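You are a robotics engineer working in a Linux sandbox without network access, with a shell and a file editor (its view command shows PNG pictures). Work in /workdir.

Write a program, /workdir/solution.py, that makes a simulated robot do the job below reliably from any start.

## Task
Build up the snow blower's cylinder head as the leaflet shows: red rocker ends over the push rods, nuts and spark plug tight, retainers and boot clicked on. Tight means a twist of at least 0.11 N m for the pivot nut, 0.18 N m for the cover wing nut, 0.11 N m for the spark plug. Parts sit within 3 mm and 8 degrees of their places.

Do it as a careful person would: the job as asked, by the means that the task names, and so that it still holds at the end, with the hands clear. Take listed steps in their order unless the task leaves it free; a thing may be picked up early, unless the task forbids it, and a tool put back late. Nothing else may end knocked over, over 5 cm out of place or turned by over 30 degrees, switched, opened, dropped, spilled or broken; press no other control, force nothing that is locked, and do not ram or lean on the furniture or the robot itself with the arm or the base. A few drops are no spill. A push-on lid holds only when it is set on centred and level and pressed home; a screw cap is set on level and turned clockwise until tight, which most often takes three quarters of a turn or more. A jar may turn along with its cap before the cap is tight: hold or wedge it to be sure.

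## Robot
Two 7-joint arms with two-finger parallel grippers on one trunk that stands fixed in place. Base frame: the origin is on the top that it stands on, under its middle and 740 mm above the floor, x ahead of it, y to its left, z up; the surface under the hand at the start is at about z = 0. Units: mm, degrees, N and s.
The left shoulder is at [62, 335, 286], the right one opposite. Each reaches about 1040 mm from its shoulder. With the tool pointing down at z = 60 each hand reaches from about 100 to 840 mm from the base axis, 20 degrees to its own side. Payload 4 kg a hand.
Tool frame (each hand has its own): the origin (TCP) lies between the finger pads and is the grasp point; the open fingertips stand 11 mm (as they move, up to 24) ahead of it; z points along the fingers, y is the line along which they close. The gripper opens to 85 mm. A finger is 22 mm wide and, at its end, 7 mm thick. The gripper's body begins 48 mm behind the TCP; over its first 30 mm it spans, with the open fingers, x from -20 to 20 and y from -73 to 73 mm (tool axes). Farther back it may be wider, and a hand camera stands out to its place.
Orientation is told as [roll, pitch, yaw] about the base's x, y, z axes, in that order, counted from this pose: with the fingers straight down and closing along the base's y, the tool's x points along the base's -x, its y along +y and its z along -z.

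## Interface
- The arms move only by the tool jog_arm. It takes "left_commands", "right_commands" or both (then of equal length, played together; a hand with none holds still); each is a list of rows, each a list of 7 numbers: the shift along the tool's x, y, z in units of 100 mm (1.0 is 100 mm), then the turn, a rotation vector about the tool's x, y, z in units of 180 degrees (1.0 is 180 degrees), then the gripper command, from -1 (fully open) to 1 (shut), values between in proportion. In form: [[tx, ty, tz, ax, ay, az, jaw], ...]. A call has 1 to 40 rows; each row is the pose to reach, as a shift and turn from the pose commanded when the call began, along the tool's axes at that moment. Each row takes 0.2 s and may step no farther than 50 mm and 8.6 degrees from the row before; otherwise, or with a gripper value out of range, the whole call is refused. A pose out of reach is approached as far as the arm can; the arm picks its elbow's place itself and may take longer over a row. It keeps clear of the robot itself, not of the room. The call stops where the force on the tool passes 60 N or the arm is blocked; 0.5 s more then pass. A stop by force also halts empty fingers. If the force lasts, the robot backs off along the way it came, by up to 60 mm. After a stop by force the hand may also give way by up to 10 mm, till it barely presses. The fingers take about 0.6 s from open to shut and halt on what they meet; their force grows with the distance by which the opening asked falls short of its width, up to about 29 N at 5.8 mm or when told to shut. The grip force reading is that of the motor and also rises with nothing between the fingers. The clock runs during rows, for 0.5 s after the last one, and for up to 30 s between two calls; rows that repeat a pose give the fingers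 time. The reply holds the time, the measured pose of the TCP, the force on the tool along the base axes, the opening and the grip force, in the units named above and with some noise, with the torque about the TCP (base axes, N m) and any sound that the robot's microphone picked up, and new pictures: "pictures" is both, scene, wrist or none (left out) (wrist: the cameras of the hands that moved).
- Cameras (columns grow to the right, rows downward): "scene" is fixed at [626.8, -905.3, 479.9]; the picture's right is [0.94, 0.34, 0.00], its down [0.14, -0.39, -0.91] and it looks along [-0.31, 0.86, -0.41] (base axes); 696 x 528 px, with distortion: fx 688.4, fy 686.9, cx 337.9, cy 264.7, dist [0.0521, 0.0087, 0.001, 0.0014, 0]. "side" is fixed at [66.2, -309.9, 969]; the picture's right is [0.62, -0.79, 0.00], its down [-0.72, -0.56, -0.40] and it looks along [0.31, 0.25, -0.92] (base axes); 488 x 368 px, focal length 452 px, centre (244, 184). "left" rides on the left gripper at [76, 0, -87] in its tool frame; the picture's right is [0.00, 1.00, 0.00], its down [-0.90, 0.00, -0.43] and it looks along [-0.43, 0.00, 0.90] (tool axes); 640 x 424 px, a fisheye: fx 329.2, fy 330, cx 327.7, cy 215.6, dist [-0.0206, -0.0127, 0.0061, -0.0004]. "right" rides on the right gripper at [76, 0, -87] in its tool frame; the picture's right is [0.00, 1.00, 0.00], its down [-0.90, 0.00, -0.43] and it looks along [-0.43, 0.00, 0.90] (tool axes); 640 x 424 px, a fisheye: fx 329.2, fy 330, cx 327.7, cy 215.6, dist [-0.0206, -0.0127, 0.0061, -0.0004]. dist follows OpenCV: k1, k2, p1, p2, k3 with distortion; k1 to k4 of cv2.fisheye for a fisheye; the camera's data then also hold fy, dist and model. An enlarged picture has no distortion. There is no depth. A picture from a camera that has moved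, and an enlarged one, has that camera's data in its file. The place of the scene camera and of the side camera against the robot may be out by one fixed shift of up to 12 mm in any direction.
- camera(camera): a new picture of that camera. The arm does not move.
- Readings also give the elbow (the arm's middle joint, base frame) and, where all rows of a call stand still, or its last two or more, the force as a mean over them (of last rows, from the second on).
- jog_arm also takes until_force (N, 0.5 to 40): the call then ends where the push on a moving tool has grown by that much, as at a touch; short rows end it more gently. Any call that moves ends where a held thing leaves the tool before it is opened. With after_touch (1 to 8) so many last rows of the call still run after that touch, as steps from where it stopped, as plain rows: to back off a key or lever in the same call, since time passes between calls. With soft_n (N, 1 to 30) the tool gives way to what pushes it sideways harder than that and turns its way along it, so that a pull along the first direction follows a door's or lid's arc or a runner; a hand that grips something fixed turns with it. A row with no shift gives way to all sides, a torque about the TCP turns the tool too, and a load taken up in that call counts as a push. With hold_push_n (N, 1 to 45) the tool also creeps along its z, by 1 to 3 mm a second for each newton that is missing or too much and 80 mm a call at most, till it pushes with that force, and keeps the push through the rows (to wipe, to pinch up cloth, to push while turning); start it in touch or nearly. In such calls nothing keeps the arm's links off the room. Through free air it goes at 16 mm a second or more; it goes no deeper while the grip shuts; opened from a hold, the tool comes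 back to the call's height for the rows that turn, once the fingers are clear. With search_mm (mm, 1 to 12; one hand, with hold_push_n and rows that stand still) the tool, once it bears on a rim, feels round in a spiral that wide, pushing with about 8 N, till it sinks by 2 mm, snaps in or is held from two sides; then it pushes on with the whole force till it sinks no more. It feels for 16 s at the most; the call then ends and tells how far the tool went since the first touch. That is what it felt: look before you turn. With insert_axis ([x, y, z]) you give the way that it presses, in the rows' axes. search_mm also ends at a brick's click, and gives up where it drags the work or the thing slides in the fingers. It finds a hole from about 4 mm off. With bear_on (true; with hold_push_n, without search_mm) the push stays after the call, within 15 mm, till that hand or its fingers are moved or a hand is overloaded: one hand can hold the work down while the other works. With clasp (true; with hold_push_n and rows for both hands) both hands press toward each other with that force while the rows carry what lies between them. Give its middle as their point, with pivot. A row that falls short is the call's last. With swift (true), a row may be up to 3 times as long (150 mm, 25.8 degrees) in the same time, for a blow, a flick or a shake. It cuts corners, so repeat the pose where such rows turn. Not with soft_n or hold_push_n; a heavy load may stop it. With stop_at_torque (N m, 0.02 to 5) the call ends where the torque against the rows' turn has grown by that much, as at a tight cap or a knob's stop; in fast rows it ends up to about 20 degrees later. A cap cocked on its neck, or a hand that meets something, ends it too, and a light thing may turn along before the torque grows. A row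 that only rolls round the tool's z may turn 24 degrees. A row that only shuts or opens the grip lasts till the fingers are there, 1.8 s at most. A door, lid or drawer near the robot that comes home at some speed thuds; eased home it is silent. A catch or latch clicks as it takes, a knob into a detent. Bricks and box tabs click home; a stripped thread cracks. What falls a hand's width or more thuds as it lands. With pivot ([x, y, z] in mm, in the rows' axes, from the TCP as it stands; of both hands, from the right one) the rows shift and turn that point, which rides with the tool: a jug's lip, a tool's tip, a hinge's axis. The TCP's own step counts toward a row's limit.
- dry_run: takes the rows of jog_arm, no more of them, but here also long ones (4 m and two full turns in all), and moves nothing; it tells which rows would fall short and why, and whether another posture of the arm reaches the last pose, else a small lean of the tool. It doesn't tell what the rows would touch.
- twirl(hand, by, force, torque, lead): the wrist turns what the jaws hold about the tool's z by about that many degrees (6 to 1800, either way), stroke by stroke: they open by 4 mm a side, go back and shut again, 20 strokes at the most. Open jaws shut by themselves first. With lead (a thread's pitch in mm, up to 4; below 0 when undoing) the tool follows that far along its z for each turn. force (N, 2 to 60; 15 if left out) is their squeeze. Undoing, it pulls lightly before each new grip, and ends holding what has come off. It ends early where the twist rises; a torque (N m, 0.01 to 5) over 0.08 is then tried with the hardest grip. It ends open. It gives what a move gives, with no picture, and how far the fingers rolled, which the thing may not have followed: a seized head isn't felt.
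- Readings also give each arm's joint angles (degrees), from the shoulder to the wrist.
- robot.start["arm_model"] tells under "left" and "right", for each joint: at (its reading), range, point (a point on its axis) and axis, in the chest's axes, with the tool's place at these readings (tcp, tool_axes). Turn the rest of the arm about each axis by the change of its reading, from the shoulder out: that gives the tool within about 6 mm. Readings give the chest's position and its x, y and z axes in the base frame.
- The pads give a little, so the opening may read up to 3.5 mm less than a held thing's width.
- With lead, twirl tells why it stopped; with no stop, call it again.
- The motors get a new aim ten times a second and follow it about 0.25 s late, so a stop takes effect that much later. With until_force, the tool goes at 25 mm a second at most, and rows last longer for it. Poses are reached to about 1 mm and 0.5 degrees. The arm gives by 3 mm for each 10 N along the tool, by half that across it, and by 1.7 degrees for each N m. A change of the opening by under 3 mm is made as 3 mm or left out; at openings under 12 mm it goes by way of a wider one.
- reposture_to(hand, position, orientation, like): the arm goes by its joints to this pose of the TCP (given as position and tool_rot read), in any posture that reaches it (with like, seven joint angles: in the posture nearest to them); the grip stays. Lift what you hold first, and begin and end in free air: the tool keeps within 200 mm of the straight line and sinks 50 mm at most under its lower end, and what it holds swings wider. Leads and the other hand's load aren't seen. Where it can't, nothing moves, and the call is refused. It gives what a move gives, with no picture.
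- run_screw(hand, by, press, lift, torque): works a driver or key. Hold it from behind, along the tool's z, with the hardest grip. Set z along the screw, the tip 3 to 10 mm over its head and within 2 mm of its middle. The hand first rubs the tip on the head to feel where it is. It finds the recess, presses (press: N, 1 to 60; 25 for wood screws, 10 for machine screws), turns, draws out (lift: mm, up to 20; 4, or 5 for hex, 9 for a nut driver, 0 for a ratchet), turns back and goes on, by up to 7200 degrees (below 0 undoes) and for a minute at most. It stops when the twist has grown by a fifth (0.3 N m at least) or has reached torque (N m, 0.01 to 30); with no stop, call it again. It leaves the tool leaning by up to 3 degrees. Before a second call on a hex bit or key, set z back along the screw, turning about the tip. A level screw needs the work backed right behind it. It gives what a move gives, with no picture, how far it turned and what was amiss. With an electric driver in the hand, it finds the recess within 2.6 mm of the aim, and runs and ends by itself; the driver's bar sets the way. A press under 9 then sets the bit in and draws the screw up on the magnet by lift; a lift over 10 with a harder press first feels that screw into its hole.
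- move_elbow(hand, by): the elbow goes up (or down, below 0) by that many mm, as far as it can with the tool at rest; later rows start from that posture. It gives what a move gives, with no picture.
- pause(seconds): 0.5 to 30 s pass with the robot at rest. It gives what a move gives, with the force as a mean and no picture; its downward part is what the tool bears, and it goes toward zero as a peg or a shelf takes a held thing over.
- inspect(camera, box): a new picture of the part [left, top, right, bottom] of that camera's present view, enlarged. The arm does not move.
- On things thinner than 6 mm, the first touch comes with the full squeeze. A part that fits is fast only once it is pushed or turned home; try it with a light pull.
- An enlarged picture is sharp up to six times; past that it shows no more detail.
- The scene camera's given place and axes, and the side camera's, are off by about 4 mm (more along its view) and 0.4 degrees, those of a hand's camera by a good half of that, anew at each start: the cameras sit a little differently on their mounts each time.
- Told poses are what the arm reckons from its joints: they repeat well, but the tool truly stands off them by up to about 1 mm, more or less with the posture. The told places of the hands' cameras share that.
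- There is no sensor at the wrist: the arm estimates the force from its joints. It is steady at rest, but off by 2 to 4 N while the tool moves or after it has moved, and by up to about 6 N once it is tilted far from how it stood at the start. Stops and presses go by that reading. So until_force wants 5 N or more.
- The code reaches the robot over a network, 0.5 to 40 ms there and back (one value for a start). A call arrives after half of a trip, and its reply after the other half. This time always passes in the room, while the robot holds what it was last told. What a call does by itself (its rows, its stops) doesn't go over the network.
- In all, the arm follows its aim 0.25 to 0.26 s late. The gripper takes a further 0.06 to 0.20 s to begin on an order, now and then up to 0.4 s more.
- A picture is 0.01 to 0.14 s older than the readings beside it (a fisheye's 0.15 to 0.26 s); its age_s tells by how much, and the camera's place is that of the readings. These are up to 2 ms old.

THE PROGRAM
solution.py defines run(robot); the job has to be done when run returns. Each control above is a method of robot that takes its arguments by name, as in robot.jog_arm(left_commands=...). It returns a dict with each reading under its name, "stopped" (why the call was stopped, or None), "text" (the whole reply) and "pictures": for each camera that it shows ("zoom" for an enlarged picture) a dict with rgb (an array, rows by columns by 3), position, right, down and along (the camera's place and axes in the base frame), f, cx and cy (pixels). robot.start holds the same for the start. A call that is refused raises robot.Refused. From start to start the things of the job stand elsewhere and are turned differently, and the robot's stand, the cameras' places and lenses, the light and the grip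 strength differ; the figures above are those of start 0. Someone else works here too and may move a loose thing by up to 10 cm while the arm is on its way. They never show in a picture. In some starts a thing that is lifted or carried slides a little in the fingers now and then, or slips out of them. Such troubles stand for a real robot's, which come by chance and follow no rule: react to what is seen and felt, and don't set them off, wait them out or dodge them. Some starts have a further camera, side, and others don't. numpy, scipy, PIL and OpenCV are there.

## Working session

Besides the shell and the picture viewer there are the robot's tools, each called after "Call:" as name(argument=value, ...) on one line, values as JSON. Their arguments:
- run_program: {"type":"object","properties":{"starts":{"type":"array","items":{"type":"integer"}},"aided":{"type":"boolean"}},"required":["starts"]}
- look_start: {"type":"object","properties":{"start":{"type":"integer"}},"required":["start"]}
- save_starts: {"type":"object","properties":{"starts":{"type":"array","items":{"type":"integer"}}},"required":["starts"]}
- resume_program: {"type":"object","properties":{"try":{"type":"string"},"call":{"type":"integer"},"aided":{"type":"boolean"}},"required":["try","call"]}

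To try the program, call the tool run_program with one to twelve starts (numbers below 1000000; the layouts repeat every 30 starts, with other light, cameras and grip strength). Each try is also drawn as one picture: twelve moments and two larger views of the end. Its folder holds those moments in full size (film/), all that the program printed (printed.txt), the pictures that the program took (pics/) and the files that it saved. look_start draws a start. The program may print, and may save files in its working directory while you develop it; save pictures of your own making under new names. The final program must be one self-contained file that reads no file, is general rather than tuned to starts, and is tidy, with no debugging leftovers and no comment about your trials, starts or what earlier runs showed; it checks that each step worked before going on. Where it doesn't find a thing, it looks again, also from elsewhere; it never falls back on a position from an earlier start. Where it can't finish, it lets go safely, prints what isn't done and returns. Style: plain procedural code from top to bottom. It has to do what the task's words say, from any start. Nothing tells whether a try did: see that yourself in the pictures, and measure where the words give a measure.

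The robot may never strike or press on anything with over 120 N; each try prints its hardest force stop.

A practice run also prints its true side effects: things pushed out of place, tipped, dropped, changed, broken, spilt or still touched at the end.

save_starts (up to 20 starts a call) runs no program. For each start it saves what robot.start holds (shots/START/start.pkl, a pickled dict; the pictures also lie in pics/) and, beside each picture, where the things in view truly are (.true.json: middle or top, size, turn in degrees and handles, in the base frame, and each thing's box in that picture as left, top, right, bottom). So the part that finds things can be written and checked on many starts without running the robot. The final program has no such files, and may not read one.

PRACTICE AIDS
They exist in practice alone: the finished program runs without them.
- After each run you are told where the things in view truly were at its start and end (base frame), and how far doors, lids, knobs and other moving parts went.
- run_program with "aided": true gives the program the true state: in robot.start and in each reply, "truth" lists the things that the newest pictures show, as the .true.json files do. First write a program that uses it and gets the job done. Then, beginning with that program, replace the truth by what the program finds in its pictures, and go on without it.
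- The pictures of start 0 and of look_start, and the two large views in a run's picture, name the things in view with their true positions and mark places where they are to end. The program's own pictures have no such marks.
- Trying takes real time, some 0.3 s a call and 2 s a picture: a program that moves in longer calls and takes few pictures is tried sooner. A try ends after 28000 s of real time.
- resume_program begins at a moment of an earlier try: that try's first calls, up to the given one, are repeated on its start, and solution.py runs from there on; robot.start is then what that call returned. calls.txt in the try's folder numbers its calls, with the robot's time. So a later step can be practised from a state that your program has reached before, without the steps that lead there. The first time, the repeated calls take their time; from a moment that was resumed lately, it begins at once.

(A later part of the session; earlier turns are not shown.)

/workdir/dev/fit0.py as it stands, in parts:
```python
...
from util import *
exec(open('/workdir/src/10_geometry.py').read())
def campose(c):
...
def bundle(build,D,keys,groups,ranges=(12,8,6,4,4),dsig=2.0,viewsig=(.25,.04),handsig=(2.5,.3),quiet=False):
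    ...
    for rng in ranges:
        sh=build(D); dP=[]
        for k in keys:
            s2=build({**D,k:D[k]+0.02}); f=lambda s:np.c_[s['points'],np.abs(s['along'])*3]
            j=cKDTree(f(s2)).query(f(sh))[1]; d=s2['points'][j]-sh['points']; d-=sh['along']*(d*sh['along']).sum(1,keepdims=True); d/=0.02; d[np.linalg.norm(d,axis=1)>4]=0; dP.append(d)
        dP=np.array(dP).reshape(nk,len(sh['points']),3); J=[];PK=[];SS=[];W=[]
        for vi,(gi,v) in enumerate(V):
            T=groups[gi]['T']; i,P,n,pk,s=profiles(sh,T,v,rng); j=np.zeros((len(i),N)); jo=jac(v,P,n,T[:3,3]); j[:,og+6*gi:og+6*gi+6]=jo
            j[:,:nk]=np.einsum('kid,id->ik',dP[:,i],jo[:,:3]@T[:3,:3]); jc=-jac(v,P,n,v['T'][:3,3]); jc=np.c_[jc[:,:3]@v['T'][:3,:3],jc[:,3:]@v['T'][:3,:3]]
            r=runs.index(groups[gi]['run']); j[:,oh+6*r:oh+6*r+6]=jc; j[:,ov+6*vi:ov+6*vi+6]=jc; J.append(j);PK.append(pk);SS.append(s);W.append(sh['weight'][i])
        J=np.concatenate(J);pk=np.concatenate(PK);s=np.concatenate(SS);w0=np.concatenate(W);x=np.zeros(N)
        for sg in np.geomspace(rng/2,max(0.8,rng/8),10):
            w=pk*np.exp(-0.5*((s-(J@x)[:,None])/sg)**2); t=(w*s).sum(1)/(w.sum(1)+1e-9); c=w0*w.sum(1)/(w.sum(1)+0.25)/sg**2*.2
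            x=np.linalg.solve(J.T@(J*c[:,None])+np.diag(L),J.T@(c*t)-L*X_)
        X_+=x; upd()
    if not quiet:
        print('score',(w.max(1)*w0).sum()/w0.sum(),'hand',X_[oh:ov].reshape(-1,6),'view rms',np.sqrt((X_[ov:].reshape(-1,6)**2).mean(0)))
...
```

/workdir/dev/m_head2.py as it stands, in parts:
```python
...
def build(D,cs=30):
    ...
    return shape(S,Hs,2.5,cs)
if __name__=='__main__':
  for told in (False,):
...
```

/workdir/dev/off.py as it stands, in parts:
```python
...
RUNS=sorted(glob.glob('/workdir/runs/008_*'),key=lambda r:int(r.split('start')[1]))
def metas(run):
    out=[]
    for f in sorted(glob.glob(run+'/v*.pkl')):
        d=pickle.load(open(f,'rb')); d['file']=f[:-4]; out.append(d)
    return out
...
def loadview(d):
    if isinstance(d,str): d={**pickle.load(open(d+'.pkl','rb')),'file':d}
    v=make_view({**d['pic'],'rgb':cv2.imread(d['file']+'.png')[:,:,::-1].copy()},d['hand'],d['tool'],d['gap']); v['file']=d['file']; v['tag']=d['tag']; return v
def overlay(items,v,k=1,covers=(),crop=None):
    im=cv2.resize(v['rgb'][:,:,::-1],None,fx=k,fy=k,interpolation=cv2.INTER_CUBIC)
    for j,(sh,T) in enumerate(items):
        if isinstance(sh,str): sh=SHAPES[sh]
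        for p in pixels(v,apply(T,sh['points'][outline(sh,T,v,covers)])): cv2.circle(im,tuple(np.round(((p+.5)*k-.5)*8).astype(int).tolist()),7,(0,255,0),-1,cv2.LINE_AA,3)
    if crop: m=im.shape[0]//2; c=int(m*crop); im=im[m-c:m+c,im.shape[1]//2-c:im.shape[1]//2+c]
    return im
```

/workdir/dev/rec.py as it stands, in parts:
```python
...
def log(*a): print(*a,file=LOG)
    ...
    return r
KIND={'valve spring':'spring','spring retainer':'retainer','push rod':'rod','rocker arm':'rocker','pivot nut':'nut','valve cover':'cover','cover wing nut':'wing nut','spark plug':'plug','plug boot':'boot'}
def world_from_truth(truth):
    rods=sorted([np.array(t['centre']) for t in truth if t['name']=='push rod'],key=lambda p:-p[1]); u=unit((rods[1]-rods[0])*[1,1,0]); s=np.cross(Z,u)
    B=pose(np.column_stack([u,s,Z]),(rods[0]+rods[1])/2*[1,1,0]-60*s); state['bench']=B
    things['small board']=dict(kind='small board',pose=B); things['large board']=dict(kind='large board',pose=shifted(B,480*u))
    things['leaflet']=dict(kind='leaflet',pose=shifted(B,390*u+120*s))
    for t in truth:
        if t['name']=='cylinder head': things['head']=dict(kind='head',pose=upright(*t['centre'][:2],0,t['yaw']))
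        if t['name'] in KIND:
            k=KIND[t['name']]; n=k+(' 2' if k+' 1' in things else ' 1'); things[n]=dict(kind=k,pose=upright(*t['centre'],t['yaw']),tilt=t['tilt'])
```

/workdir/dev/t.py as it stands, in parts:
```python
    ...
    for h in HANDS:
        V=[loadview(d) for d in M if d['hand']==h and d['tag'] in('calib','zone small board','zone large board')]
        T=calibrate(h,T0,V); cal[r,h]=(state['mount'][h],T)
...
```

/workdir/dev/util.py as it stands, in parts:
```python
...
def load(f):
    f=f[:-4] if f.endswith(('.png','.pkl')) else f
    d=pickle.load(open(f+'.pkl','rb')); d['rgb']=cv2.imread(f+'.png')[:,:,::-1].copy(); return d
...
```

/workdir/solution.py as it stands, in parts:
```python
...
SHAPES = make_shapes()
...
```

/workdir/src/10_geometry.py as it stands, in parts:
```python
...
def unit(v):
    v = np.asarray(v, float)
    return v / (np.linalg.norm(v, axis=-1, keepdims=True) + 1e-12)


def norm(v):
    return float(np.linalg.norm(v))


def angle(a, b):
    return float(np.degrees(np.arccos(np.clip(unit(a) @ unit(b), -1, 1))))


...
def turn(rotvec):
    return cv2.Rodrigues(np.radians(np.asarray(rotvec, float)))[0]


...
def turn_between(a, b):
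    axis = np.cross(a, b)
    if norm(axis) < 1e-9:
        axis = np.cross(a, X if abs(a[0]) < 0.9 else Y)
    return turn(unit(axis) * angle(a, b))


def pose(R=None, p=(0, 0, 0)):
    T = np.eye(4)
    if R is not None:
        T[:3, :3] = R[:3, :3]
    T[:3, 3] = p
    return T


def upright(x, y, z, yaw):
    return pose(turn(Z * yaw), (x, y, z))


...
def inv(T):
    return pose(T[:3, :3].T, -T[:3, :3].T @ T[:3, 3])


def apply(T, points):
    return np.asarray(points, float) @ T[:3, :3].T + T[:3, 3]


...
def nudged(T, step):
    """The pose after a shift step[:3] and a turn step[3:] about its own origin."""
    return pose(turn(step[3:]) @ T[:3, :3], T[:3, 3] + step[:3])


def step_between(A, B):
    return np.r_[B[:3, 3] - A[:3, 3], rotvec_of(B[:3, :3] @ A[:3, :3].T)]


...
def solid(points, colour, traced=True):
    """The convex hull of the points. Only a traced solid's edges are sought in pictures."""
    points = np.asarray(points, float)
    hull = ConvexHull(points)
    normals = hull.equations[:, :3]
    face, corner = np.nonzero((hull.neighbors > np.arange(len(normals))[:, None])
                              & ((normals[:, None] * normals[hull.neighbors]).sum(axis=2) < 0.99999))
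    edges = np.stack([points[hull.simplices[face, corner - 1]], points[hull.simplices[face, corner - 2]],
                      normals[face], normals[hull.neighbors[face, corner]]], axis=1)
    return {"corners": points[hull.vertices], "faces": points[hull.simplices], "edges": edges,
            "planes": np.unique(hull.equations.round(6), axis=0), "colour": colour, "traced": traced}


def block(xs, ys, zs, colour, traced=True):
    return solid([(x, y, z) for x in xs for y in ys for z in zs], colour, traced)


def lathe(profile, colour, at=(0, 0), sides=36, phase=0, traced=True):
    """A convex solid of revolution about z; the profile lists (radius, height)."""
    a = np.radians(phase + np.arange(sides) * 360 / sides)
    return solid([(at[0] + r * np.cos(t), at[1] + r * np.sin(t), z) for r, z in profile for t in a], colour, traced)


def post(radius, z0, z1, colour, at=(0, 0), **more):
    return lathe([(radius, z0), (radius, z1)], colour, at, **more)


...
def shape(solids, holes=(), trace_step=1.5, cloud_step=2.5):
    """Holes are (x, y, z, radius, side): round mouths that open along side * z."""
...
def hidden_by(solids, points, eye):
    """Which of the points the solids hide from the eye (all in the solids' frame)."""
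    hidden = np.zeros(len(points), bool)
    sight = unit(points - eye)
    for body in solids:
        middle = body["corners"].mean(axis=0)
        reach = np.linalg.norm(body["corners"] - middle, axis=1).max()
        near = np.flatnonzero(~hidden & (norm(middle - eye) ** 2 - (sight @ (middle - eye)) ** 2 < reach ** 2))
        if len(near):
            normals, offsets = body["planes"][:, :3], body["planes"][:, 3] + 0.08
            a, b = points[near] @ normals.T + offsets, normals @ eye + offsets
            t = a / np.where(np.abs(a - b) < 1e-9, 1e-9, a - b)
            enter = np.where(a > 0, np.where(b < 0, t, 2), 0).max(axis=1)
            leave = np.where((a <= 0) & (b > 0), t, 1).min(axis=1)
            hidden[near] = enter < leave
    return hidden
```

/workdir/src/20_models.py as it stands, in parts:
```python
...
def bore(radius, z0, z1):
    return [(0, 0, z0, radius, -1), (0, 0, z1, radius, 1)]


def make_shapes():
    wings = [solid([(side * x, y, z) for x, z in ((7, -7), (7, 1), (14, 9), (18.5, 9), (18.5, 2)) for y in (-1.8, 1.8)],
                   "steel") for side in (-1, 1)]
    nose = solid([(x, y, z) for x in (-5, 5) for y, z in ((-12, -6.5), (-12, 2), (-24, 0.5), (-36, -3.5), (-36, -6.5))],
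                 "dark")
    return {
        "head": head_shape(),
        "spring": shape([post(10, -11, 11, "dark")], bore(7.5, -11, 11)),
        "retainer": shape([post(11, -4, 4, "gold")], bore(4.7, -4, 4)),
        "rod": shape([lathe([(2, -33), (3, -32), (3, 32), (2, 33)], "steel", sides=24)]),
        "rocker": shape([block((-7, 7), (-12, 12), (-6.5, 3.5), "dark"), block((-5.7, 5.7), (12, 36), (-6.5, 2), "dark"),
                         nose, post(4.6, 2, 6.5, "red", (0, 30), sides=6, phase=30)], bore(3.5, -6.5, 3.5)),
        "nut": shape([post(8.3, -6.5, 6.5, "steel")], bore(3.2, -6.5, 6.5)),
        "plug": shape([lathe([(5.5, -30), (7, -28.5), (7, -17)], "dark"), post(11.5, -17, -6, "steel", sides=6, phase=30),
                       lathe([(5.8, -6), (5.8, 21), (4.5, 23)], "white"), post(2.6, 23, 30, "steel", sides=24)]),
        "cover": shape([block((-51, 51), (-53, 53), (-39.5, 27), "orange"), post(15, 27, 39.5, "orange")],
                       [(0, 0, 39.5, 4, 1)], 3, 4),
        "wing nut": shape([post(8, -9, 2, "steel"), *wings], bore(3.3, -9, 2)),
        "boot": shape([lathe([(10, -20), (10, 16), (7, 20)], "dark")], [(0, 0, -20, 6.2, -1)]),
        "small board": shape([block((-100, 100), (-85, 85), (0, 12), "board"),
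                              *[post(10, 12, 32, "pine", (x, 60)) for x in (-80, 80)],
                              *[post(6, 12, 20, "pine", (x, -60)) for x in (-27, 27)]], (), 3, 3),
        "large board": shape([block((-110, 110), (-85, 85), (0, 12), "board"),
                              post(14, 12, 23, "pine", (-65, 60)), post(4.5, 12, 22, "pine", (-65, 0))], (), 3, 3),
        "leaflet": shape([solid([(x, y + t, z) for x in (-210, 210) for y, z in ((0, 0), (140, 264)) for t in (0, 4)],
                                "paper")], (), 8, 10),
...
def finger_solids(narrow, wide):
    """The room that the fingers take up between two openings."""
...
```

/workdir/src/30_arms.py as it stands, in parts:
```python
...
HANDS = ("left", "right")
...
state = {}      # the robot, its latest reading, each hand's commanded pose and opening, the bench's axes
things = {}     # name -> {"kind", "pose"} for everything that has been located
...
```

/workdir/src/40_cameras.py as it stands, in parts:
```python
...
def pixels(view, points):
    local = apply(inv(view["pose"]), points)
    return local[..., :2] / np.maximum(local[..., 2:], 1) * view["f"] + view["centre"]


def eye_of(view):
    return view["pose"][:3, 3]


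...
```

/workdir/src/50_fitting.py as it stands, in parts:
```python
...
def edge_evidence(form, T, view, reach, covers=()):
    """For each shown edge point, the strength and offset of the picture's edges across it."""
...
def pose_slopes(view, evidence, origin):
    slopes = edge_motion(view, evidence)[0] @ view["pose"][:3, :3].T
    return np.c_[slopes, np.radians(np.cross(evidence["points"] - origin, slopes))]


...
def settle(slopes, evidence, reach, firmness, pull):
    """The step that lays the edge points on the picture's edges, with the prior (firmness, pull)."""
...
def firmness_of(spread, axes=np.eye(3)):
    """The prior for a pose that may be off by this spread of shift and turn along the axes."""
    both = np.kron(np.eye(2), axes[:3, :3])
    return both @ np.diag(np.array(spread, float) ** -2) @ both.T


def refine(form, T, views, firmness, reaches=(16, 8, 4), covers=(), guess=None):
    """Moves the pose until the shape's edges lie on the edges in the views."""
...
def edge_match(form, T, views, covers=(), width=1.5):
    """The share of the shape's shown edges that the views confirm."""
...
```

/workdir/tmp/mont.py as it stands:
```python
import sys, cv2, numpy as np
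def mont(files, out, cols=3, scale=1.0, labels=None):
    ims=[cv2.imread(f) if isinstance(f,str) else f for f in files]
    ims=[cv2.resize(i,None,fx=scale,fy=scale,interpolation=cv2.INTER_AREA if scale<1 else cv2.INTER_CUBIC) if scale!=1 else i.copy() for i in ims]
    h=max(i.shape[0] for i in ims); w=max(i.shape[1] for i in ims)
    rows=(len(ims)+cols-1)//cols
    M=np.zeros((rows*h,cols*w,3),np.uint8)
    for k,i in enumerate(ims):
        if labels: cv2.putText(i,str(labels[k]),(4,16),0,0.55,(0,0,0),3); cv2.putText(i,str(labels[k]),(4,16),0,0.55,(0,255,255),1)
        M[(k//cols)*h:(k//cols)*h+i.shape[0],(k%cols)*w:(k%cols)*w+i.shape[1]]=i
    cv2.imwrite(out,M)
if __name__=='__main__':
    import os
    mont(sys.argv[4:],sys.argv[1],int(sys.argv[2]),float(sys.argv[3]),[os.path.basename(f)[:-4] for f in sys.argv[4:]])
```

```bash
cd /workdir && cat > src/55_finding.py <<'E'


# --------------------------------------------------------------------------------------
# Finding parts by their colours and silhouettes
# --------------------------------------------------------------------------------------

WOODEN = ("small board", "large board")


def soft_step(x):
    return 0.5 + 0.5 * np.tanh(x)


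def balanced(view, gain):
    """Brightness, redness and yellowness of each pixel once the camera's colour cast is taken out."""
    red, green, blue = np.log(view["smooth"] * np.float32(gain) + 3).transpose(2, 0, 1)
    return np.exp(green), 100 * (red - green), 100 * (green - blue)


def colour_maps(view):
    """How well each pixel goes with each colour of the parts, from 0 to 1."""
    if "maps" not in view:
        light, redness, yellowness = balanced(view, state["gain"][view["hand"]])
        grey = soft_step((31 - redness - yellowness) / 9)
        gold = soft_step((yellowness - 0.5 * redness - 50) / 8) * soft_step((light - 40) / 12) * soft_step((60 - redness) / 8)
        orange = soft_step((redness - 58) / 8) * soft_step((light * np.exp(redness / 100) - 60) / 15)
        view["maps"] = {"dark": np.maximum(grey * soft_step((125 - light) / 35), 0.7 * soft_step((24 - light) / 6)),
                        "steel": (0.3 + 0.7 * grey) * (0.4 + 0.6 * soft_step((light - 55) / 20)) * (1 - gold),
                        "white": np.sqrt(grey) * soft_step((light - 110) / 30), "gold": gold, "orange": orange,
                        "red": orange * soft_step((redness - yellowness - 45) / 15),
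                        "wood": 1 - np.maximum(grey, np.maximum(gold, orange))}
    return view["maps"]


def paint(canvas, points, value):
    if len(points) > 2:
        cv2.fillConvexPoly(canvas, cv2.convexHull(np.int32(np.clip(points, -3e4, 3e4) * 8 + 0.5)), value, shift=3)


def silhouette(view, solids, T, canvas=None):
    canvas = np.zeros(view["rgb"].shape[:2], np.uint8) if canvas is None else canvas
    for body in solids:
        points = apply(T, body["corners"])
        if apply(inv(view["pose"]), points)[:, 2].min() < 20:
            points = apply(T, np.linspace(body["edges"][:, 0], body["edges"][:, 1], 30).reshape(-1, 3))
            points = points[apply(inv(view["pose"]), points)[:, 2] > 20]
        paint(canvas, pixels(view, points), 1)
    return canvas


def unclaimed(view, but=()):
    """The pixels that neither the fingers nor any known thing account for."""
    canvas = silhouette(view, finger_solids(view["gap"], view["gap"]), view["tool"])
    for name, thing in things.items():
        if name not in but and name not in WOODEN:
            silhouette(view, SHAPES[thing["kind"]]["solids"], thing["pose"], canvas)
    return 1 - cv2.dilate(canvas, np.ones((5, 5), np.uint8)).astype(np.float32)


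def sampled(picture, view, points):
    return cv2.remap(picture, pixels(view, points).astype(np.float32), None, cv2.INTER_LINEAR)


def find_sites(views, masks, centre, radius):
    """Places round the centre where something unknown lies, as (middle, half width)."""
    steps = np.arange(-radius, radius + 1, 2.0)
    ground = np.dstack([*np.meshgrid(centre[0] + steps, centre[1] + steps), np.zeros((len(steps),) * 2)])
    found = np.zeros(ground.shape[:2], bool)
    for height in (5, 17):
        seen = sum(sampled(mask, view, ground + Z * height) for view, mask in zip(views, masks))
        foreign = sum(sampled((1 - colour_maps(view)["wood"]) * mask, view, ground + Z * height)
                      for view, mask in zip(views, masks))
        found |= foreign > 0.55 * seen + 0.15
    found = cv2.morphologyEx(found.astype(np.uint8), cv2.MORPH_CLOSE, np.ones((3, 3), np.uint8))
    stats = cv2.connectedComponentsWithStats(found)[2][1:]
    return [(ground[y, x] + (w - 1, h - 1, 12), float(max(w, h)))
            for x, y, w, h, area in sorted(stats, key=lambda row: -row[4]) if area >= 22 and max(w, h) < 110]


def attitudes(kind):
    """The ways in which a part of this kind may be turned."""
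    ups, yaw_step, yaw_span = RESTS[kind]
    round_part = kind in ("spring", "retainer", "nut", "rod", "boot", "plug")
    return np.array([turn(Z * yaw) @ turn_between(unit(up), Z) for up in ups
                     for yaw in range(0, 1 if round_part and abs(up[2]) > 0.99 else yaw_span, yaw_step)])


def leaning(tilts, azimuths=(0,)):
    return [turn(Z * azimuth) @ turn(Y * tilt) @ Z for tilt in tilts for azimuth in (azimuths if tilt % 180 else (0,))]


RESTS = {"spring": (leaning((0, 30, 60, 90)), 20, 360), "retainer": (leaning((0, 25, 45, 65, 90)), 20, 360),
         "nut": (leaning((0, 30, 60, 90)), 20, 360), "rod": (leaning((0, 78, 90)), 6, 360),
         "boot": (leaning((0, 70, 90, 110, 180)), 12, 360), "plug": (leaning((0, 64, 77, 90, 103, 116)), 10, 360),
         "rocker": ([turn(Y * roll) @ turn(X * pitch) @ Z for roll in (0, 90, 180, 270) for pitch in (-16, 0, 16)]
                    + leaning((35,), (0, 180)), 10, 360),
         "wing nut": (leaning((0, 25, 50, 80, 110, 145, 180), range(0, 180, 45)), 20, 360),
         "cover": (leaning((0,)), 6, 180)}


def silhouette_search(kind, site, views, masks, levels=(0, 6, 12)):
    """The poses at the site at which the part's silhouette goes best with the views, with their scores."""
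    form, turns, (middle, extent) = SHAPES[kind], attitudes(kind), site
    scale = max(1.2, form["radius"] / 18)
    half, spread = int(form["radius"] / scale) + 4, max(8.0, extent - form["radius"] / 2)
    colours = sorted({body["colour"] for body in form["solids"]})
    lifts = -(form["corners"] @ turns[:, 2].T).min(axis=0)
    steps = np.arange(-spread, spread + 0.1, max(scale, spread / 14))
    grid = np.stack(np.meshgrid(steps, steps, np.array(levels, float)), axis=-1).reshape(-1, 3)
    places = middle * (1, 1, 0) + grid + lifts[:, None, None] * Z
    centre = places.mean(axis=(0, 1))
    total = np.zeros(places.shape[:2])
    for view, mask in zip(views, masks):
        sight = unit(centre - eye_of(view))
        axes = turn_between(Z, sight)[:, :2]
        offsets = (places - centre) @ axes / scale / (1 + (places - centre) @ sight / norm(centre - eye_of(view)))[..., None]
        wide = int(np.abs(offsets).max()) + 1
        lattice = np.arange(-wide - half, wide + half + 1) * scale
        plane = centre + np.dstack(np.meshgrid(lattice, lattice)) @ axes.T
        crop = np.stack([sampled((2 * colour_maps(view)[colour] - 1) * mask, view, plane) for colour in colours + ["wood"]])
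        patches = np.lib.stride_tricks.sliding_window_view(crop, (len(crop), 2 * half + 1, 2 * half + 1))
        templates = np.zeros((len(turns), *patches.shape[-3:]), np.float32)
        for template, R in zip(templates, turns):
            labels = np.zeros(template.shape[1:], np.uint8)
            for body in sorted(form["solids"], key=lambda body: -body["middle"] @ R.T @ sight):
                paint(labels, 0.93 * body["corners"] @ (R.T @ axes) / scale + half, 1 + colours.index(body["colour"]))
            template[:-1] = (labels == np.arange(1, len(crop))[:, None, None]) * (0.6 / np.count_nonzero(labels))
            rim = (cv2.dilate(labels, np.ones((5, 5), np.uint8)) > 0) & (labels == 0)
            template[-1] = rim * (0.4 / rim.sum())
        scores = templates.reshape(len(turns), -1) @ patches.reshape((2 * wide + 1) ** 2, -1).T
        total += np.take_along_axis(scores, (np.round(offsets) + wide).astype(int) @ (1, 2 * wide + 1), axis=1) / len(views)
    return [(total[i].max(), pose(turns[i], places[i, total[i].argmax()])) for i in np.argsort(-total.max(axis=1))]


def silhouette_match(kind, T, views, masks):
    """How well the colours in and round the part's silhouette go with it, from -1 to 1."""
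    sums, weights = np.zeros(2), np.zeros(2)
    for view, mask in zip(views, masks):
        maps = colour_maps(view)
        solids = sorted(SHAPES[kind]["solids"], key=lambda body: -norm(apply(T, body["middle"]) - eye_of(view)))
        labels = np.zeros(mask.shape, np.uint8)
        for i, body in enumerate(solids):
            paint(labels, pixels(view, apply(T, body["corners"])), i + 1)
        per_mm = view["f"] / norm(T[:3, 3] - eye_of(view))
        rim = (cv2.dilate(labels, np.ones((int(3 * per_mm) * 2 + 1,) * 2, np.uint8)) > 0) & (labels == 0)
        for part, region, colour in [(0, labels == i + 1, body["colour"]) for i, body in enumerate(solids)] + [(1, rim, "wood")]:
            sums[part] += (2 * maps[colour][region] - 1) @ mask[region] / per_mm ** 2
            weights[part] += (0.15 + 0.85 * mask[region]).sum() / per_mm ** 2
    return float(sums / (weights + 5) @ (0.6, 0.4))


def same_attitude(kind, A, B):
    if kind in ("rocker", "wing nut", "cover"):
        twins = (B,) if kind == "rocker" else (B, B @ upright(0, 0, 0, 180))
        return min(norm(step_between(A, twin)[3:]) for twin in twins) < 24
    apart = angle(A[:3, 2], B[:3, 2])
    return (apart if kind in ("boot", "plug") else min(apart, 180 - apart)) < 24


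def covers_in(views, but=()):
    return [(SHAPES[thing["kind"]]["solids"], thing["pose"]) for name, thing in things.items()
            if name not in but and thing["kind"] in ("head", "cover", "trunk", "leaflet")]


def fitted(kind, T, views, masks, covers):
    """The pose refined on the edges, and how sure it is that the part lies there, from about 0 to 1."""
    per_mm = min(view["f"] / norm(T[:3, 3] - eye_of(view)) for view in views)
    reaches = [max(3, int(mm * per_mm)) for mm in ((12, 6, 3, 2) if kind == "cover" else (4, 2, 0.8))]
    T = refine(SHAPES[kind], T, views, firmness_of((4, 4, 4, 12, 12, 12)), reaches, covers)
    sunk = max(0.0, -1.5 - apply(T, SHAPES[kind]["corners"])[:, 2].min())
    edges = edge_match(SHAPES[kind], T, views, covers, max(1.0, 0.25 * per_mm))
    return 0.5 * silhouette_match(kind, T, views, masks) + 0.6 * edges - 0.05 * sunk, T


def identify(site, kinds, views, masks, but=(), tries=4):
    """For each likely kind, the best fit at the site as (sureness, kind, pose)."""
    probes = (site[0] + np.array([(0, 0, 0), (9, 0, 0), (-9, 0, 0), (0, 9, 0), (0, -9, 0)]))[None]
    clear = [i for i, (view, mask) in enumerate(zip(views, masks)) if sampled(mask, view, probes).mean() > 0.5]
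    if not clear:
        return []
    views, masks = [views[i] for i in clear], [masks[i] for i in clear]
    ranked = {kind: silhouette_search(kind, site, views, masks) for kind in kinds
              if SHAPES[kind]["radius"] < 2.3 * site[1] + 8 and (kind == "cover" or site[1] < 75 or "cover" not in kinds)}
    least = max([0.1] + [poses[0][0] - 0.25 for poses in ranked.values()])
    results = []
    for kind, poses in ranked.items():
        starts = []
        for score, T in poses:
            if score > least and len(starts) < tries and not any(same_attitude(kind, T, start) for start in starts):
                starts.append(T)
        if kind == "plug":
            starts = [T @ upright(0, 0, 0, spin) for T in starts[:2] for spin in (0, 20, 40)]
        fits = [fitted(kind, T, views, masks, covers_in(views, but)) for T in starts]
        if fits:
            sureness, T = max(fits, key=lambda fit: fit[0])
            results.append((sureness, kind, T))
    return sorted(results, key=lambda result: -result[0])
E
python3 - <<'E'
s=open('/workdir/src/10_geometry.py').read()
s=s.replace('''    return {"corners": points[hull.vertices], "faces": points[hull.simplices], "edges": edges,
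''','''    return {"corners": points[hull.vertices], "middle": points.mean(axis=0), "faces": points[hull.simplices], "edges": edges,
''').replace('''        middle = body["corners"].mean(axis=0)
''','''        middle = body["middle"]
''')
open('/workdir/src/10_geometry.py','w').write(s)
s=open('/workdir/dev/off.py').read()
s+='''
KIND={'valve spring':'spring','spring retainer':'retainer','push rod':'rod','rocker arm':'rocker','pivot nut':'nut','valve cover':'cover','cover wing nut':'wing nut','spark plug':'plug','plug boot':'boot'}
def col(v,P):
    uv=pixels(v,P).round().astype(int); ok=((uv>0)&(uv<np.array(v['rgb'].shape[1::-1])-1)).all(1); return v['smooth'][uv[ok,1],uv[ok,0]]
def setup(r):
    cal=pickle.load(open('/workdir/dev/cal.pkl','rb')); M=metas(r); th=[d for d in M if d['tag']=='calib'][0]['things']
    things.clear(); things.update({k:dict(t) for k,t in th.items() if 'tilt' not in t}); state['gain']={}
    things['head']['pose']=cal[r,'right'][1]
    g=np.array([(x,y,0) for x in np.linspace(-1,1,30) for y in np.linspace(-1,1,30)])
    for h in HANDS:
        state['mount'][h]=cal[r,h][0]
        c=np.concatenate([col(loadview(d),apply(cal[r,h][1],g*[80,55,0]+[0,0,52])) for d in M if d['hand']==h and d['tag']=='calib']); c=c[c.max(1)<240]
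        state['gain'][h]=155/np.median(c,0)
    return M,{k:t for k,t in th.items() if 'tilt' in t}
'''
open('/workdir/dev/off.py','w').write(s)
E
cd dev && cat > t_close.py <<'E'
from off import *
out={}; runs=RUNS[int(sys.argv[1])::2]
for r in runs:
    M,parts=setup(r); line=''
    for n,t in parts.items():
        V=[loadview(d) for d in M if d['tag']=='close '+n][-2:]; k=t['kind']
        if len(V)<2: continue
        if k!='cover' and 'cover 1' in parts and (r,'cover 1') in out: things['cover 1']=dict(kind='cover',pose=out[r,'cover 1'][1])
        K=[unclaimed(v) for v in V]; t0=time.time()
        if k=='rod': s,T=fitted(k,pose(None,t['pose'][:3,3]),V,K,[])
        else:
            R=identify((t['pose'][:3,3]*[1,1,0]+[2,-2,12],SHAPES[k]['radius']/2+8),[k],V,K)
            if not R: line+=' %s NONE;'%n; continue
            s,_,T=R[0]
        out[r,n]=(s,T,[v['file'] for v in V]); e=norm(T[:3,3]-t['pose'][:3,3]); a=angle(T[:3,2],Z)
        da=abs(a-t['tilt']) if k in('boot','plug','rocker','wing nut','cover') else min(abs(a-t['tilt']),abs(180-a-t['tilt']))
        line+=' %s %.2f%s;'%(n[:3],s,' !e%.1f tilt %.0f/%d'%(e,a,t['tilt']) if e>2.2 or da>5 else '')
    print(r[-3:],line,flush=True)
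pickle.dump(out,open('close%s.pkl'%sys.argv[1],'wb'))
E
export OMP_NUM_THREADS=1 OPENBLAS_NUM_THREADS=1; time (python3 t_close.py 0 & python3 t_close.py 1; wait)
```

```text
rt0  win 0.68; nut 0.61 !e1.4 tilt 13/0; nut 0.62 !e0.8 tilt 7/0; boo 0.92; rod 0.56; rod 0.55; roc 0.62; roc 0.59; plu 0.76; ret 0.59; ret 0.68; cov 0.39; spr 0.74; spr 0.74;
rt1  win 0.68; nut 0.69; nut 0.66; boo 0.85; rod 0.61; rod 0.57; roc 0.46; roc 0.67; plu 0.78; ret 0.82; ret 0.85; cov 0.79; spr 0.79; spr 0.77;
rt4  win 0.69; nut 0.70; nut 0.69 !e1.3 tilt 7/0; boo 0.91; rod 0.53; rod 0.54; roc 0.63; roc 0.58; plu 0.77; ret 0.77; ret 0.65; cov 0.42; spr 0.75; spr 0.49 !e2.3 tilt 84/90;
rt5  win 0.64; nut 0.58 !e1.1 tilt 12/0; nut 0.70; boo 0.90; rod 0.54; rod 0.55; roc 0.64; roc 0.53 !e2.1 tilt 21/0; plu 0.72; ret 0.84; ret 0.81; cov 0.51; spr 0.72; spr 0.57;
rt6  win 0.66; nut 0.67 !e1.0 tilt 8/0; nut 0.71 !e2.3 tilt 90/90; boo 0.92; rod 0.52; rod 0.59; roc 0.53 !e0.7 tilt 23/0; roc 0.66; plu 0.73; ret 0.83; ret 0.81; cov 0.76; spr 0.69; spr 0.76;
rt8  win 0.45 !e2.5 tilt 148/0; nut 0.70; nut 0.62 !e2.9 tilt 24/0; boo 0.68 !e1.8 tilt 76/90; rod 0.55; rod 0.53; roc 0.64; roc 0.69; plu 0.61; ret 0.82; ret 0.66; cov 0.01 !e13.3 tilt 2/0; spr 0.70; spr 0.72;
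t10  win 0.72; nut 0.66 !e0.9 tilt 9/0; nut 0.71; boo 0.94; rod 0.54; rod 0.63; roc 0.58; roc 0.55 !e0.9 tilt 5/0; plu 0.71; ret 0.72; ret 0.73; cov 0.65; spr 0.74; spr 0.76;
t14  win 0.69; nut 0.71; nut 0.60 !e1.6 tilt 15/0; boo 0.89; rod 0.55; rod 0.54; roc 0.77; roc 0.56 !e0.5 tilt 5/0; plu 0.74; ret 0.86; ret 0.80; cov 0.43 !e10.0 tilt 9/9; spr 0.78 !e2.6 tilt 1/0; spr 0.66;
t17  win 0.69; nut 0.70; nut 0.66; boo 0.81; rod 0.52; rod 0.60; roc 0.77; roc 0.73; plu 0.74; ret 0.82; ret 0.85; cover 1 NONE; spr 0.75; spr 0.55;
t20  win 0.52 !e1.1 tilt 25/0; nut 0.51 !e3.5 tilt 65/0; nut 0.69 !e2.3 tilt 2/0; boo 0.93; rod 0.61; rod 0.50; roc 0.68; roc 0.67; plu 0.74; ret 0.79; ret 0.74; cov 0.35 !e3.9 tilt 8/0; spr 0.74; spr 0.73;
t22  win 0.56 !e5.0 tilt 150/0; nut 0.74; nut 0.65 !e3.0 tilt 13/0; boo 0.87; rod 0.53; rod 0.58; roc 0.66 !e1.5 tilt 12/0; roc 0.74; plu 0.73; ret 0.79; ret 0.81; cov 0.61; spr 0.75; spr 0.79;
t23  win 0.71; nut 0.72; nut 0.77; boo 0.94; rod 0.47; rod 0.59; roc 0.74; roc 0.61; plu 0.74; ret 0.69; ret 0.73; cov 0.25 !e9.7 tilt 7/0; spr 0.69; spr 0.71;
real	0m22.290s
user	0m32.302s
sys	0m1.167s
```

```bash
cd /workdir/dev && cat > t.py <<'E'
from off import *
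out={**pickle.load(open('close0.pkl','rb')),**pickle.load(open('close1.pkl','rb'))}
R=lambda s:'/workdir/runs/008_start%d'%s
L=[(0,'wing nut 1',0,.7),(0,'wing nut 1',1,.7),(10,'wing nut 1',0,.7),(10,'wing nut 1',1,.7),(23,'wing nut 1',0,.7),(1,'rocker 1',0,.85),(1,'rocker 2',0,.85),(10,'rocker 1',0,.85),(10,'rocker 2',1,.85),(0,'rocker 2',1,.85),(4,'spring 2',0,.55),(5,'spring 2',1,.55),(20,'retainer 2',0,.55),(5,'boot 1',0,.9),(6,'boot 1',1,.9)]
ims=[]
for s,n,i,c in L:
    im=cv2.imread(out[R(s),n][2][i]+'.png'); m=int(320*c); im=im[max(0,im.shape[0]//2-m):im.shape[0]//2+m,max(0,im.shape[1]//2-m):im.shape[1]//2+m]; ims.append(cv2.resize(im,(360,360),interpolation=cv2.INTER_AREA))
mont(ims,'/workdir/tmp/m.png',5,1,['%d %s'%l[:2] for l in L])
E
python3 t.py
```

```text
(no output)
```

View /workdir/tmp/m.png

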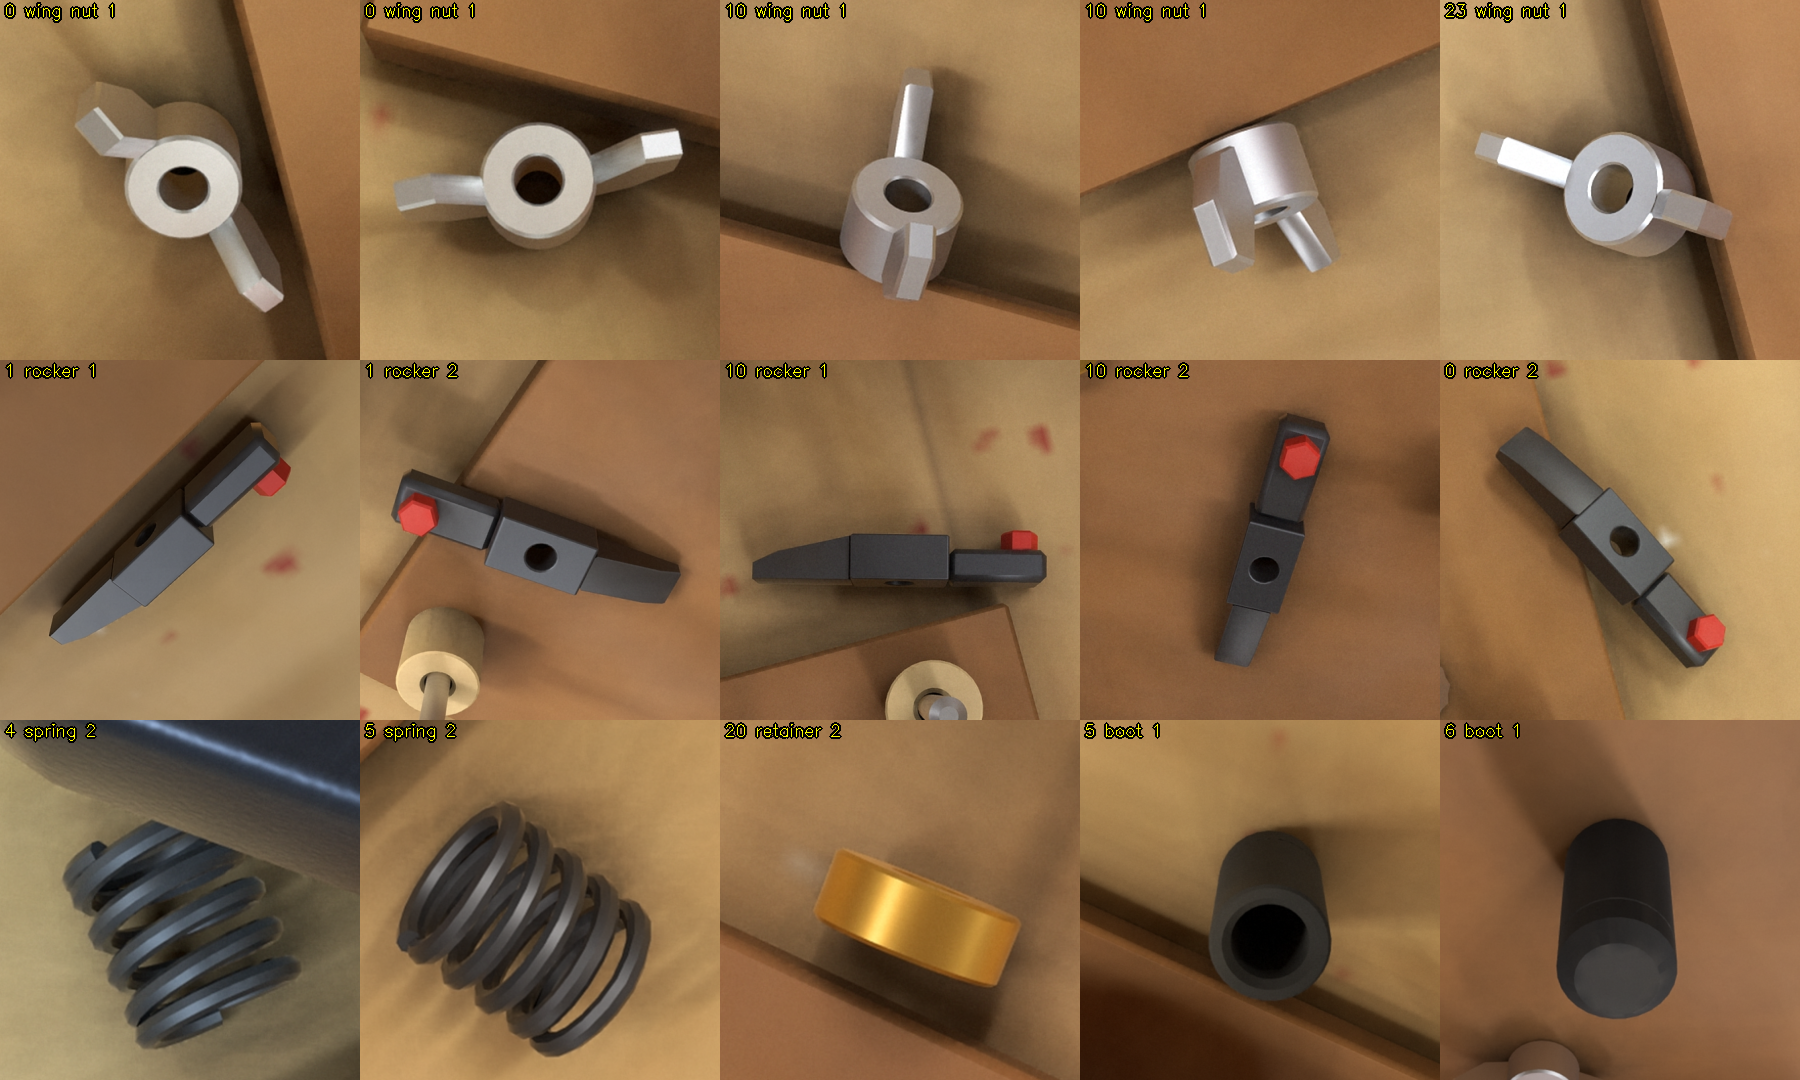

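```bash
cd /workdir/dev && cat > dims.py <<'E'
from off import *
def bundle(build,D,keys,groups,reaches=(16,10,6,4,4),dsig=1.5,covers=()):
    D=dict(D); D0=dict(D); nk=len(keys); x=np.zeros(nk)
    for g in groups: g.setdefault('T0',g['T'].copy())
    for reach in reaches:
        sh=build(D); dP=[]
        for k in keys:
            s2=build({**D,k:D[k]+0.02}); f=lambda s:np.c_[s['points'],np.abs(s['along'])*3]
            j=cKDTree(f(s2)).query(f(sh))[1]; d=s2['points'][j]-sh['points']; d-=sh['along']*(d*sh['along']).sum(1,keepdims=True); d/=0.02; d[np.linalg.norm(d,axis=1)>4]=0; dP.append(d)
        dP=np.array(dP).reshape(nk,len(sh['points']),3); J=[];E=[]; N=nk+6*len(groups); F=np.zeros((N,N)); F[:nk,:nk]=np.eye(nk)/dsig**2; pull=np.zeros(N); pull[:nk]=-x
        for gi,g in enumerate(groups):
            T=g['T']; sl=slice(nk+6*gi,nk+6*gi+6); F[sl,sl]=firmness_of(g['sig']); pull[sl]=step_between(T,g['T0'])
            for v in g['views']:
                e=edge_evidence(sh,T,v,reach,g.get('covers',())); j=np.zeros((len(e['points']),N)); jo=pose_slopes(v,e,T[:3,3]); j[:,sl]=jo
                j[:,:nk]=np.einsum('kid,id->ik',dP[:,e['shown']],jo[:,:3]@T[:3,:3]); J.append(j); E.append(e)
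        st=settle(np.concatenate(J),E,reach,F,pull); x+=st[:nk]
        for j,k in enumerate(keys): D[k]=D0[k]+x[j]
        for gi,g in enumerate(groups): g['T']=nudged(g['T'],st[nk+6*gi:nk+6*gi+6])
    sh=build(D); print({k:round(float(D[k]),2) for k in keys},'match %.2f'%np.mean([edge_match(sh,g['T'],g['views']) for g in groups]),'n',len(groups),'dz %.2f'%np.mean([g['T'][2,3]-g['T0'][2,3] for g in groups]))
    return D,sh
o=lambda D:type('o',(),D)
def b_ret(D):
    g=o(D); return shape([post(g.r,-g.h,g.h,'gold')],bore(g.b,-g.h,g.h))
def b_nut(D):
    g=o(D); return shape([post(g.r,-g.h,g.h,'steel')],bore(g.b,-g.h,g.h))
def b_rod(D):
    g=o(D); return shape([lathe([(g.e,-g.h),(g.r,-g.k),(g.r,g.k),(g.e,g.h)],'steel',sides=24)])
def b_boot(D):
    g=o(D); return shape([lathe([(g.r,-g.h),(g.r,g.k),(g.e,g.h)],'dark')],[(0,0,-g.h,g.b,-1)])
def b_plug(D):
    g=o(D); return shape([lathe([(g.e,-g.h),(g.r,g.k),(g.r,g.z0)],'dark'),post(g.x,g.z0,g.z1,'steel',sides=6,phase=30),lathe([(g.w,g.z1),(g.w,g.z2),(g.w2,g.z3)],'white'),lathe([(g.t,g.z3),(g.t,g.h-.6),(g.t-.6,g.h)],'steel',sides=24)])
def b_wing(D):
    g=o(D); W=[solid([(s*x,y,z) for x,z in((6,g.za),(6,g.zb),(g.x1,g.h),(g.x2,g.z2),(g.x3,g.z3)) for y in(-g.t,g.t)],'steel') for s in(-1,1)]
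    return shape([post(g.r,-g.h,g.z,'steel'),*W],bore(g.b,-g.h,g.z))
def b_rocker(D):
    g=o(D); nose=solid([(x,y,z) for x in(-g.nx,g.nx) for y,z in((-g.by,-6.5),(-g.by,g.n0),(g.ky,g.kz),(-g.L,g.n1),(-g.L,g.n2))],'dark')
    tail=solid([(s*(g.tx-c),y,z) for s in(-1,1) for c,z in((g.c,-6.5),(0,-6.5+g.c),(0,g.tz-g.c),(g.c,g.tz)) for y in(g.by,g.L-c)],'dark')
    return shape([block((-g.bx,g.bx),(-g.by,g.by),(-6.5,g.bz),'dark'),tail,nose,post(g.rr,g.tz,g.rz,'red',(0,g.ry),sides=6,phase=30)],bore(g.b,-6.5,g.bz))
def b_cover(D):
    g=o(D); ribs=[block((-g.rl,g.rl),(s*y-g.rw,s*y+g.rw),(g.z,g.rz),'orange') for s in(-1,1) for y in(g.y0,g.y0+g.dy,g.y0+2*g.dy)]
    return shape([block((-g.x,g.x),(-g.y,g.y),(-g.h,g.z),'orange'),post(g.r,g.z,g.h,'orange'),*ribs],[(0,0,g.h,g.b,1)],3,20)
MODELS={'retainer':(b_ret,dict(r=11,h=4,b=4.7)),'nut':(b_nut,dict(r=8.3,h=6.5,b=3.2)),'spring':(b_nut,dict(r=10,h=11,b=7.5)),'rod':(b_rod,dict(e=2,r=3,k=32,h=33)),
 'boot':(b_boot,dict(r=10,h=20,k=16,e=7,b=6.4)),'plug':(b_plug,dict(e=5.5,h=30,r=7,k=-28.5,z0=-17,z1=-6,x=11.5,w=5.8,z2=21,w2=4.5,z3=23,t=2.6)),
 'wing nut':(b_wing,dict(za=-7,zb=0,x1=14.5,h=9.2,x2=18.5,z2=7,x3=14,z3=-3,t=1.9,r=8,z=3,b=3.4)),
 'rocker':(b_rocker,dict(nx=5,by=12,n0=4.2,ky=-29,kz=1,L=36,n1=-1.5,n2=-6.2,tx=6,c=1.4,tz=1.5,bx=7,bz=4.5,rr=4.8,rz=6.5,ry=30,b=3.5)),
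 'cover':(b_cover,dict(x=51,y=53,h=39.5,z=25,r=12,b=3.6,rl=36,rw=1.2,rz=26.5,y0=28,dy=8))}
if __name__=='__main__':
  out={**pickle.load(open('close0.pkl','rb')),**pickle.load(open('close1.pkl','rb'))}; ims=[]
  for kind in sys.argv[1:]:
    G=[]
    for r in RUNS:
        M,parts=setup(r)
        for n,t in parts.items():
            if t['kind']!=kind or (r,n) not in out: continue
            s,T,files=out[r,n]; sig=[2,2,2,5,5,5]
            if t['tilt']==0:
                T=t['pose'].copy(); lo=-SHAPES[kind]['corners'][:,2].min(); T[2,3]=lo+(12 if T[2,3]-lo>6 else 0); sig=[1.5,1.5,.4,.1,.1,2]
            elif abs(angle(T[:3,2],Z)-t['tilt'])>5 or norm(T[:3,3]-t['pose'][:3,3])>3:
                if kind in('cover','wing nut','rocker'): continue
            G.append(dict(T=T,sig=sig,views=[loadview(f) for f in files],tilt=t['tilt']))
    print(kind,end=' '); b,D=MODELS[kind]; D,sh=bundle(b,D,list(D),G); G.sort(key=lambda g:g['tilt'])
    ims+=[cv2.resize(overlay([(sh,g['T'])],g['views'][i],1,crop=.8),(440,440),interpolation=cv2.INTER_AREA) for g,i in((G[0],0),(G[2],1),(G[-2],0),(G[-1],1))]
  mont(ims,'/workdir/tmp/m.png',4)
E
export OMP_NUM_THREADS=1 OPENBLAS_NUM_THREADS=1; python3 dims.py retainer spring rod boot plug; python3 dims.py nut "wing nut" rocker cover
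```

```text
retainer {'r': 10.94, 'h': 3.88, 'b': 4.69} match 0.56 n 24 dz 0.17
spring {'r': 10.08, 'h': 10.03, 'b': 7.33} match 0.61 n 24 dz 0.03
rod {'e': 1.51, 'r': 3.02, 'k': 31.8, 'h': 33.4} match 0.63 n 24 dz 0.06
boot {'r': 9.99, 'h': 19.93, 'k': 16.92, 'e': 6.98, 'b': 6.85} match 0.66 n 12 dz 0.13
plug {'e': 5.28, 'h': 29.76, 'r': 6.73, 'k': -28.35, 'z0': -16.77, 'z1': -5.89, 'x': 11.48, 'w': 5.99, 'z2': 20.73, 'w2': 4.47, 'z3': 22.19, 't': 3.01} match 0.64 n 12 dz 0.38
nut {'r': 8.24, 'h': 6.21, 'b': 3.38} match 0.55 n 24 dz -0.06
wing nut {'za': -8.35, 'zb': -1.07, 'x1': 13.96, 'h': 9.12, 'x2': 19.02, 'z2': 8.38, 'x3': 14.73, 'z3': -4.83, 't': 2.02, 'r': 7.99, 'z': 1.12, 'b': 3.4} match 0.61 n 12 dz 0.52
rocker {'nx': 5.02, 'by': 11.87, 'n0': 4.45, 'ky': -29.15, 'kz': 0.35, 'L': 35.97, 'n1': -2.53, 'n2': -6.42, 'tx': 6.01, 'c': 1.49, 'tz': 1.57, 'bx': 6.83, 'bz': 4.44, 'rr': 4.63, 'rz': 5.95, 'ry': 30.04, 'b': 3.7} match 0.69 n 24 dz 0.05
cover {'x': 50.86, 'y': 51.79, 'h': 40.37, 'z': 26.34, 'r': 14.48, 'b': 3.6, 'rl': 38.03, 'rw': 0.02, 'rz': 26.26, 'y0': 26.17, 'dy': 8.05} match 0.65 n 10 dz 0.06
```

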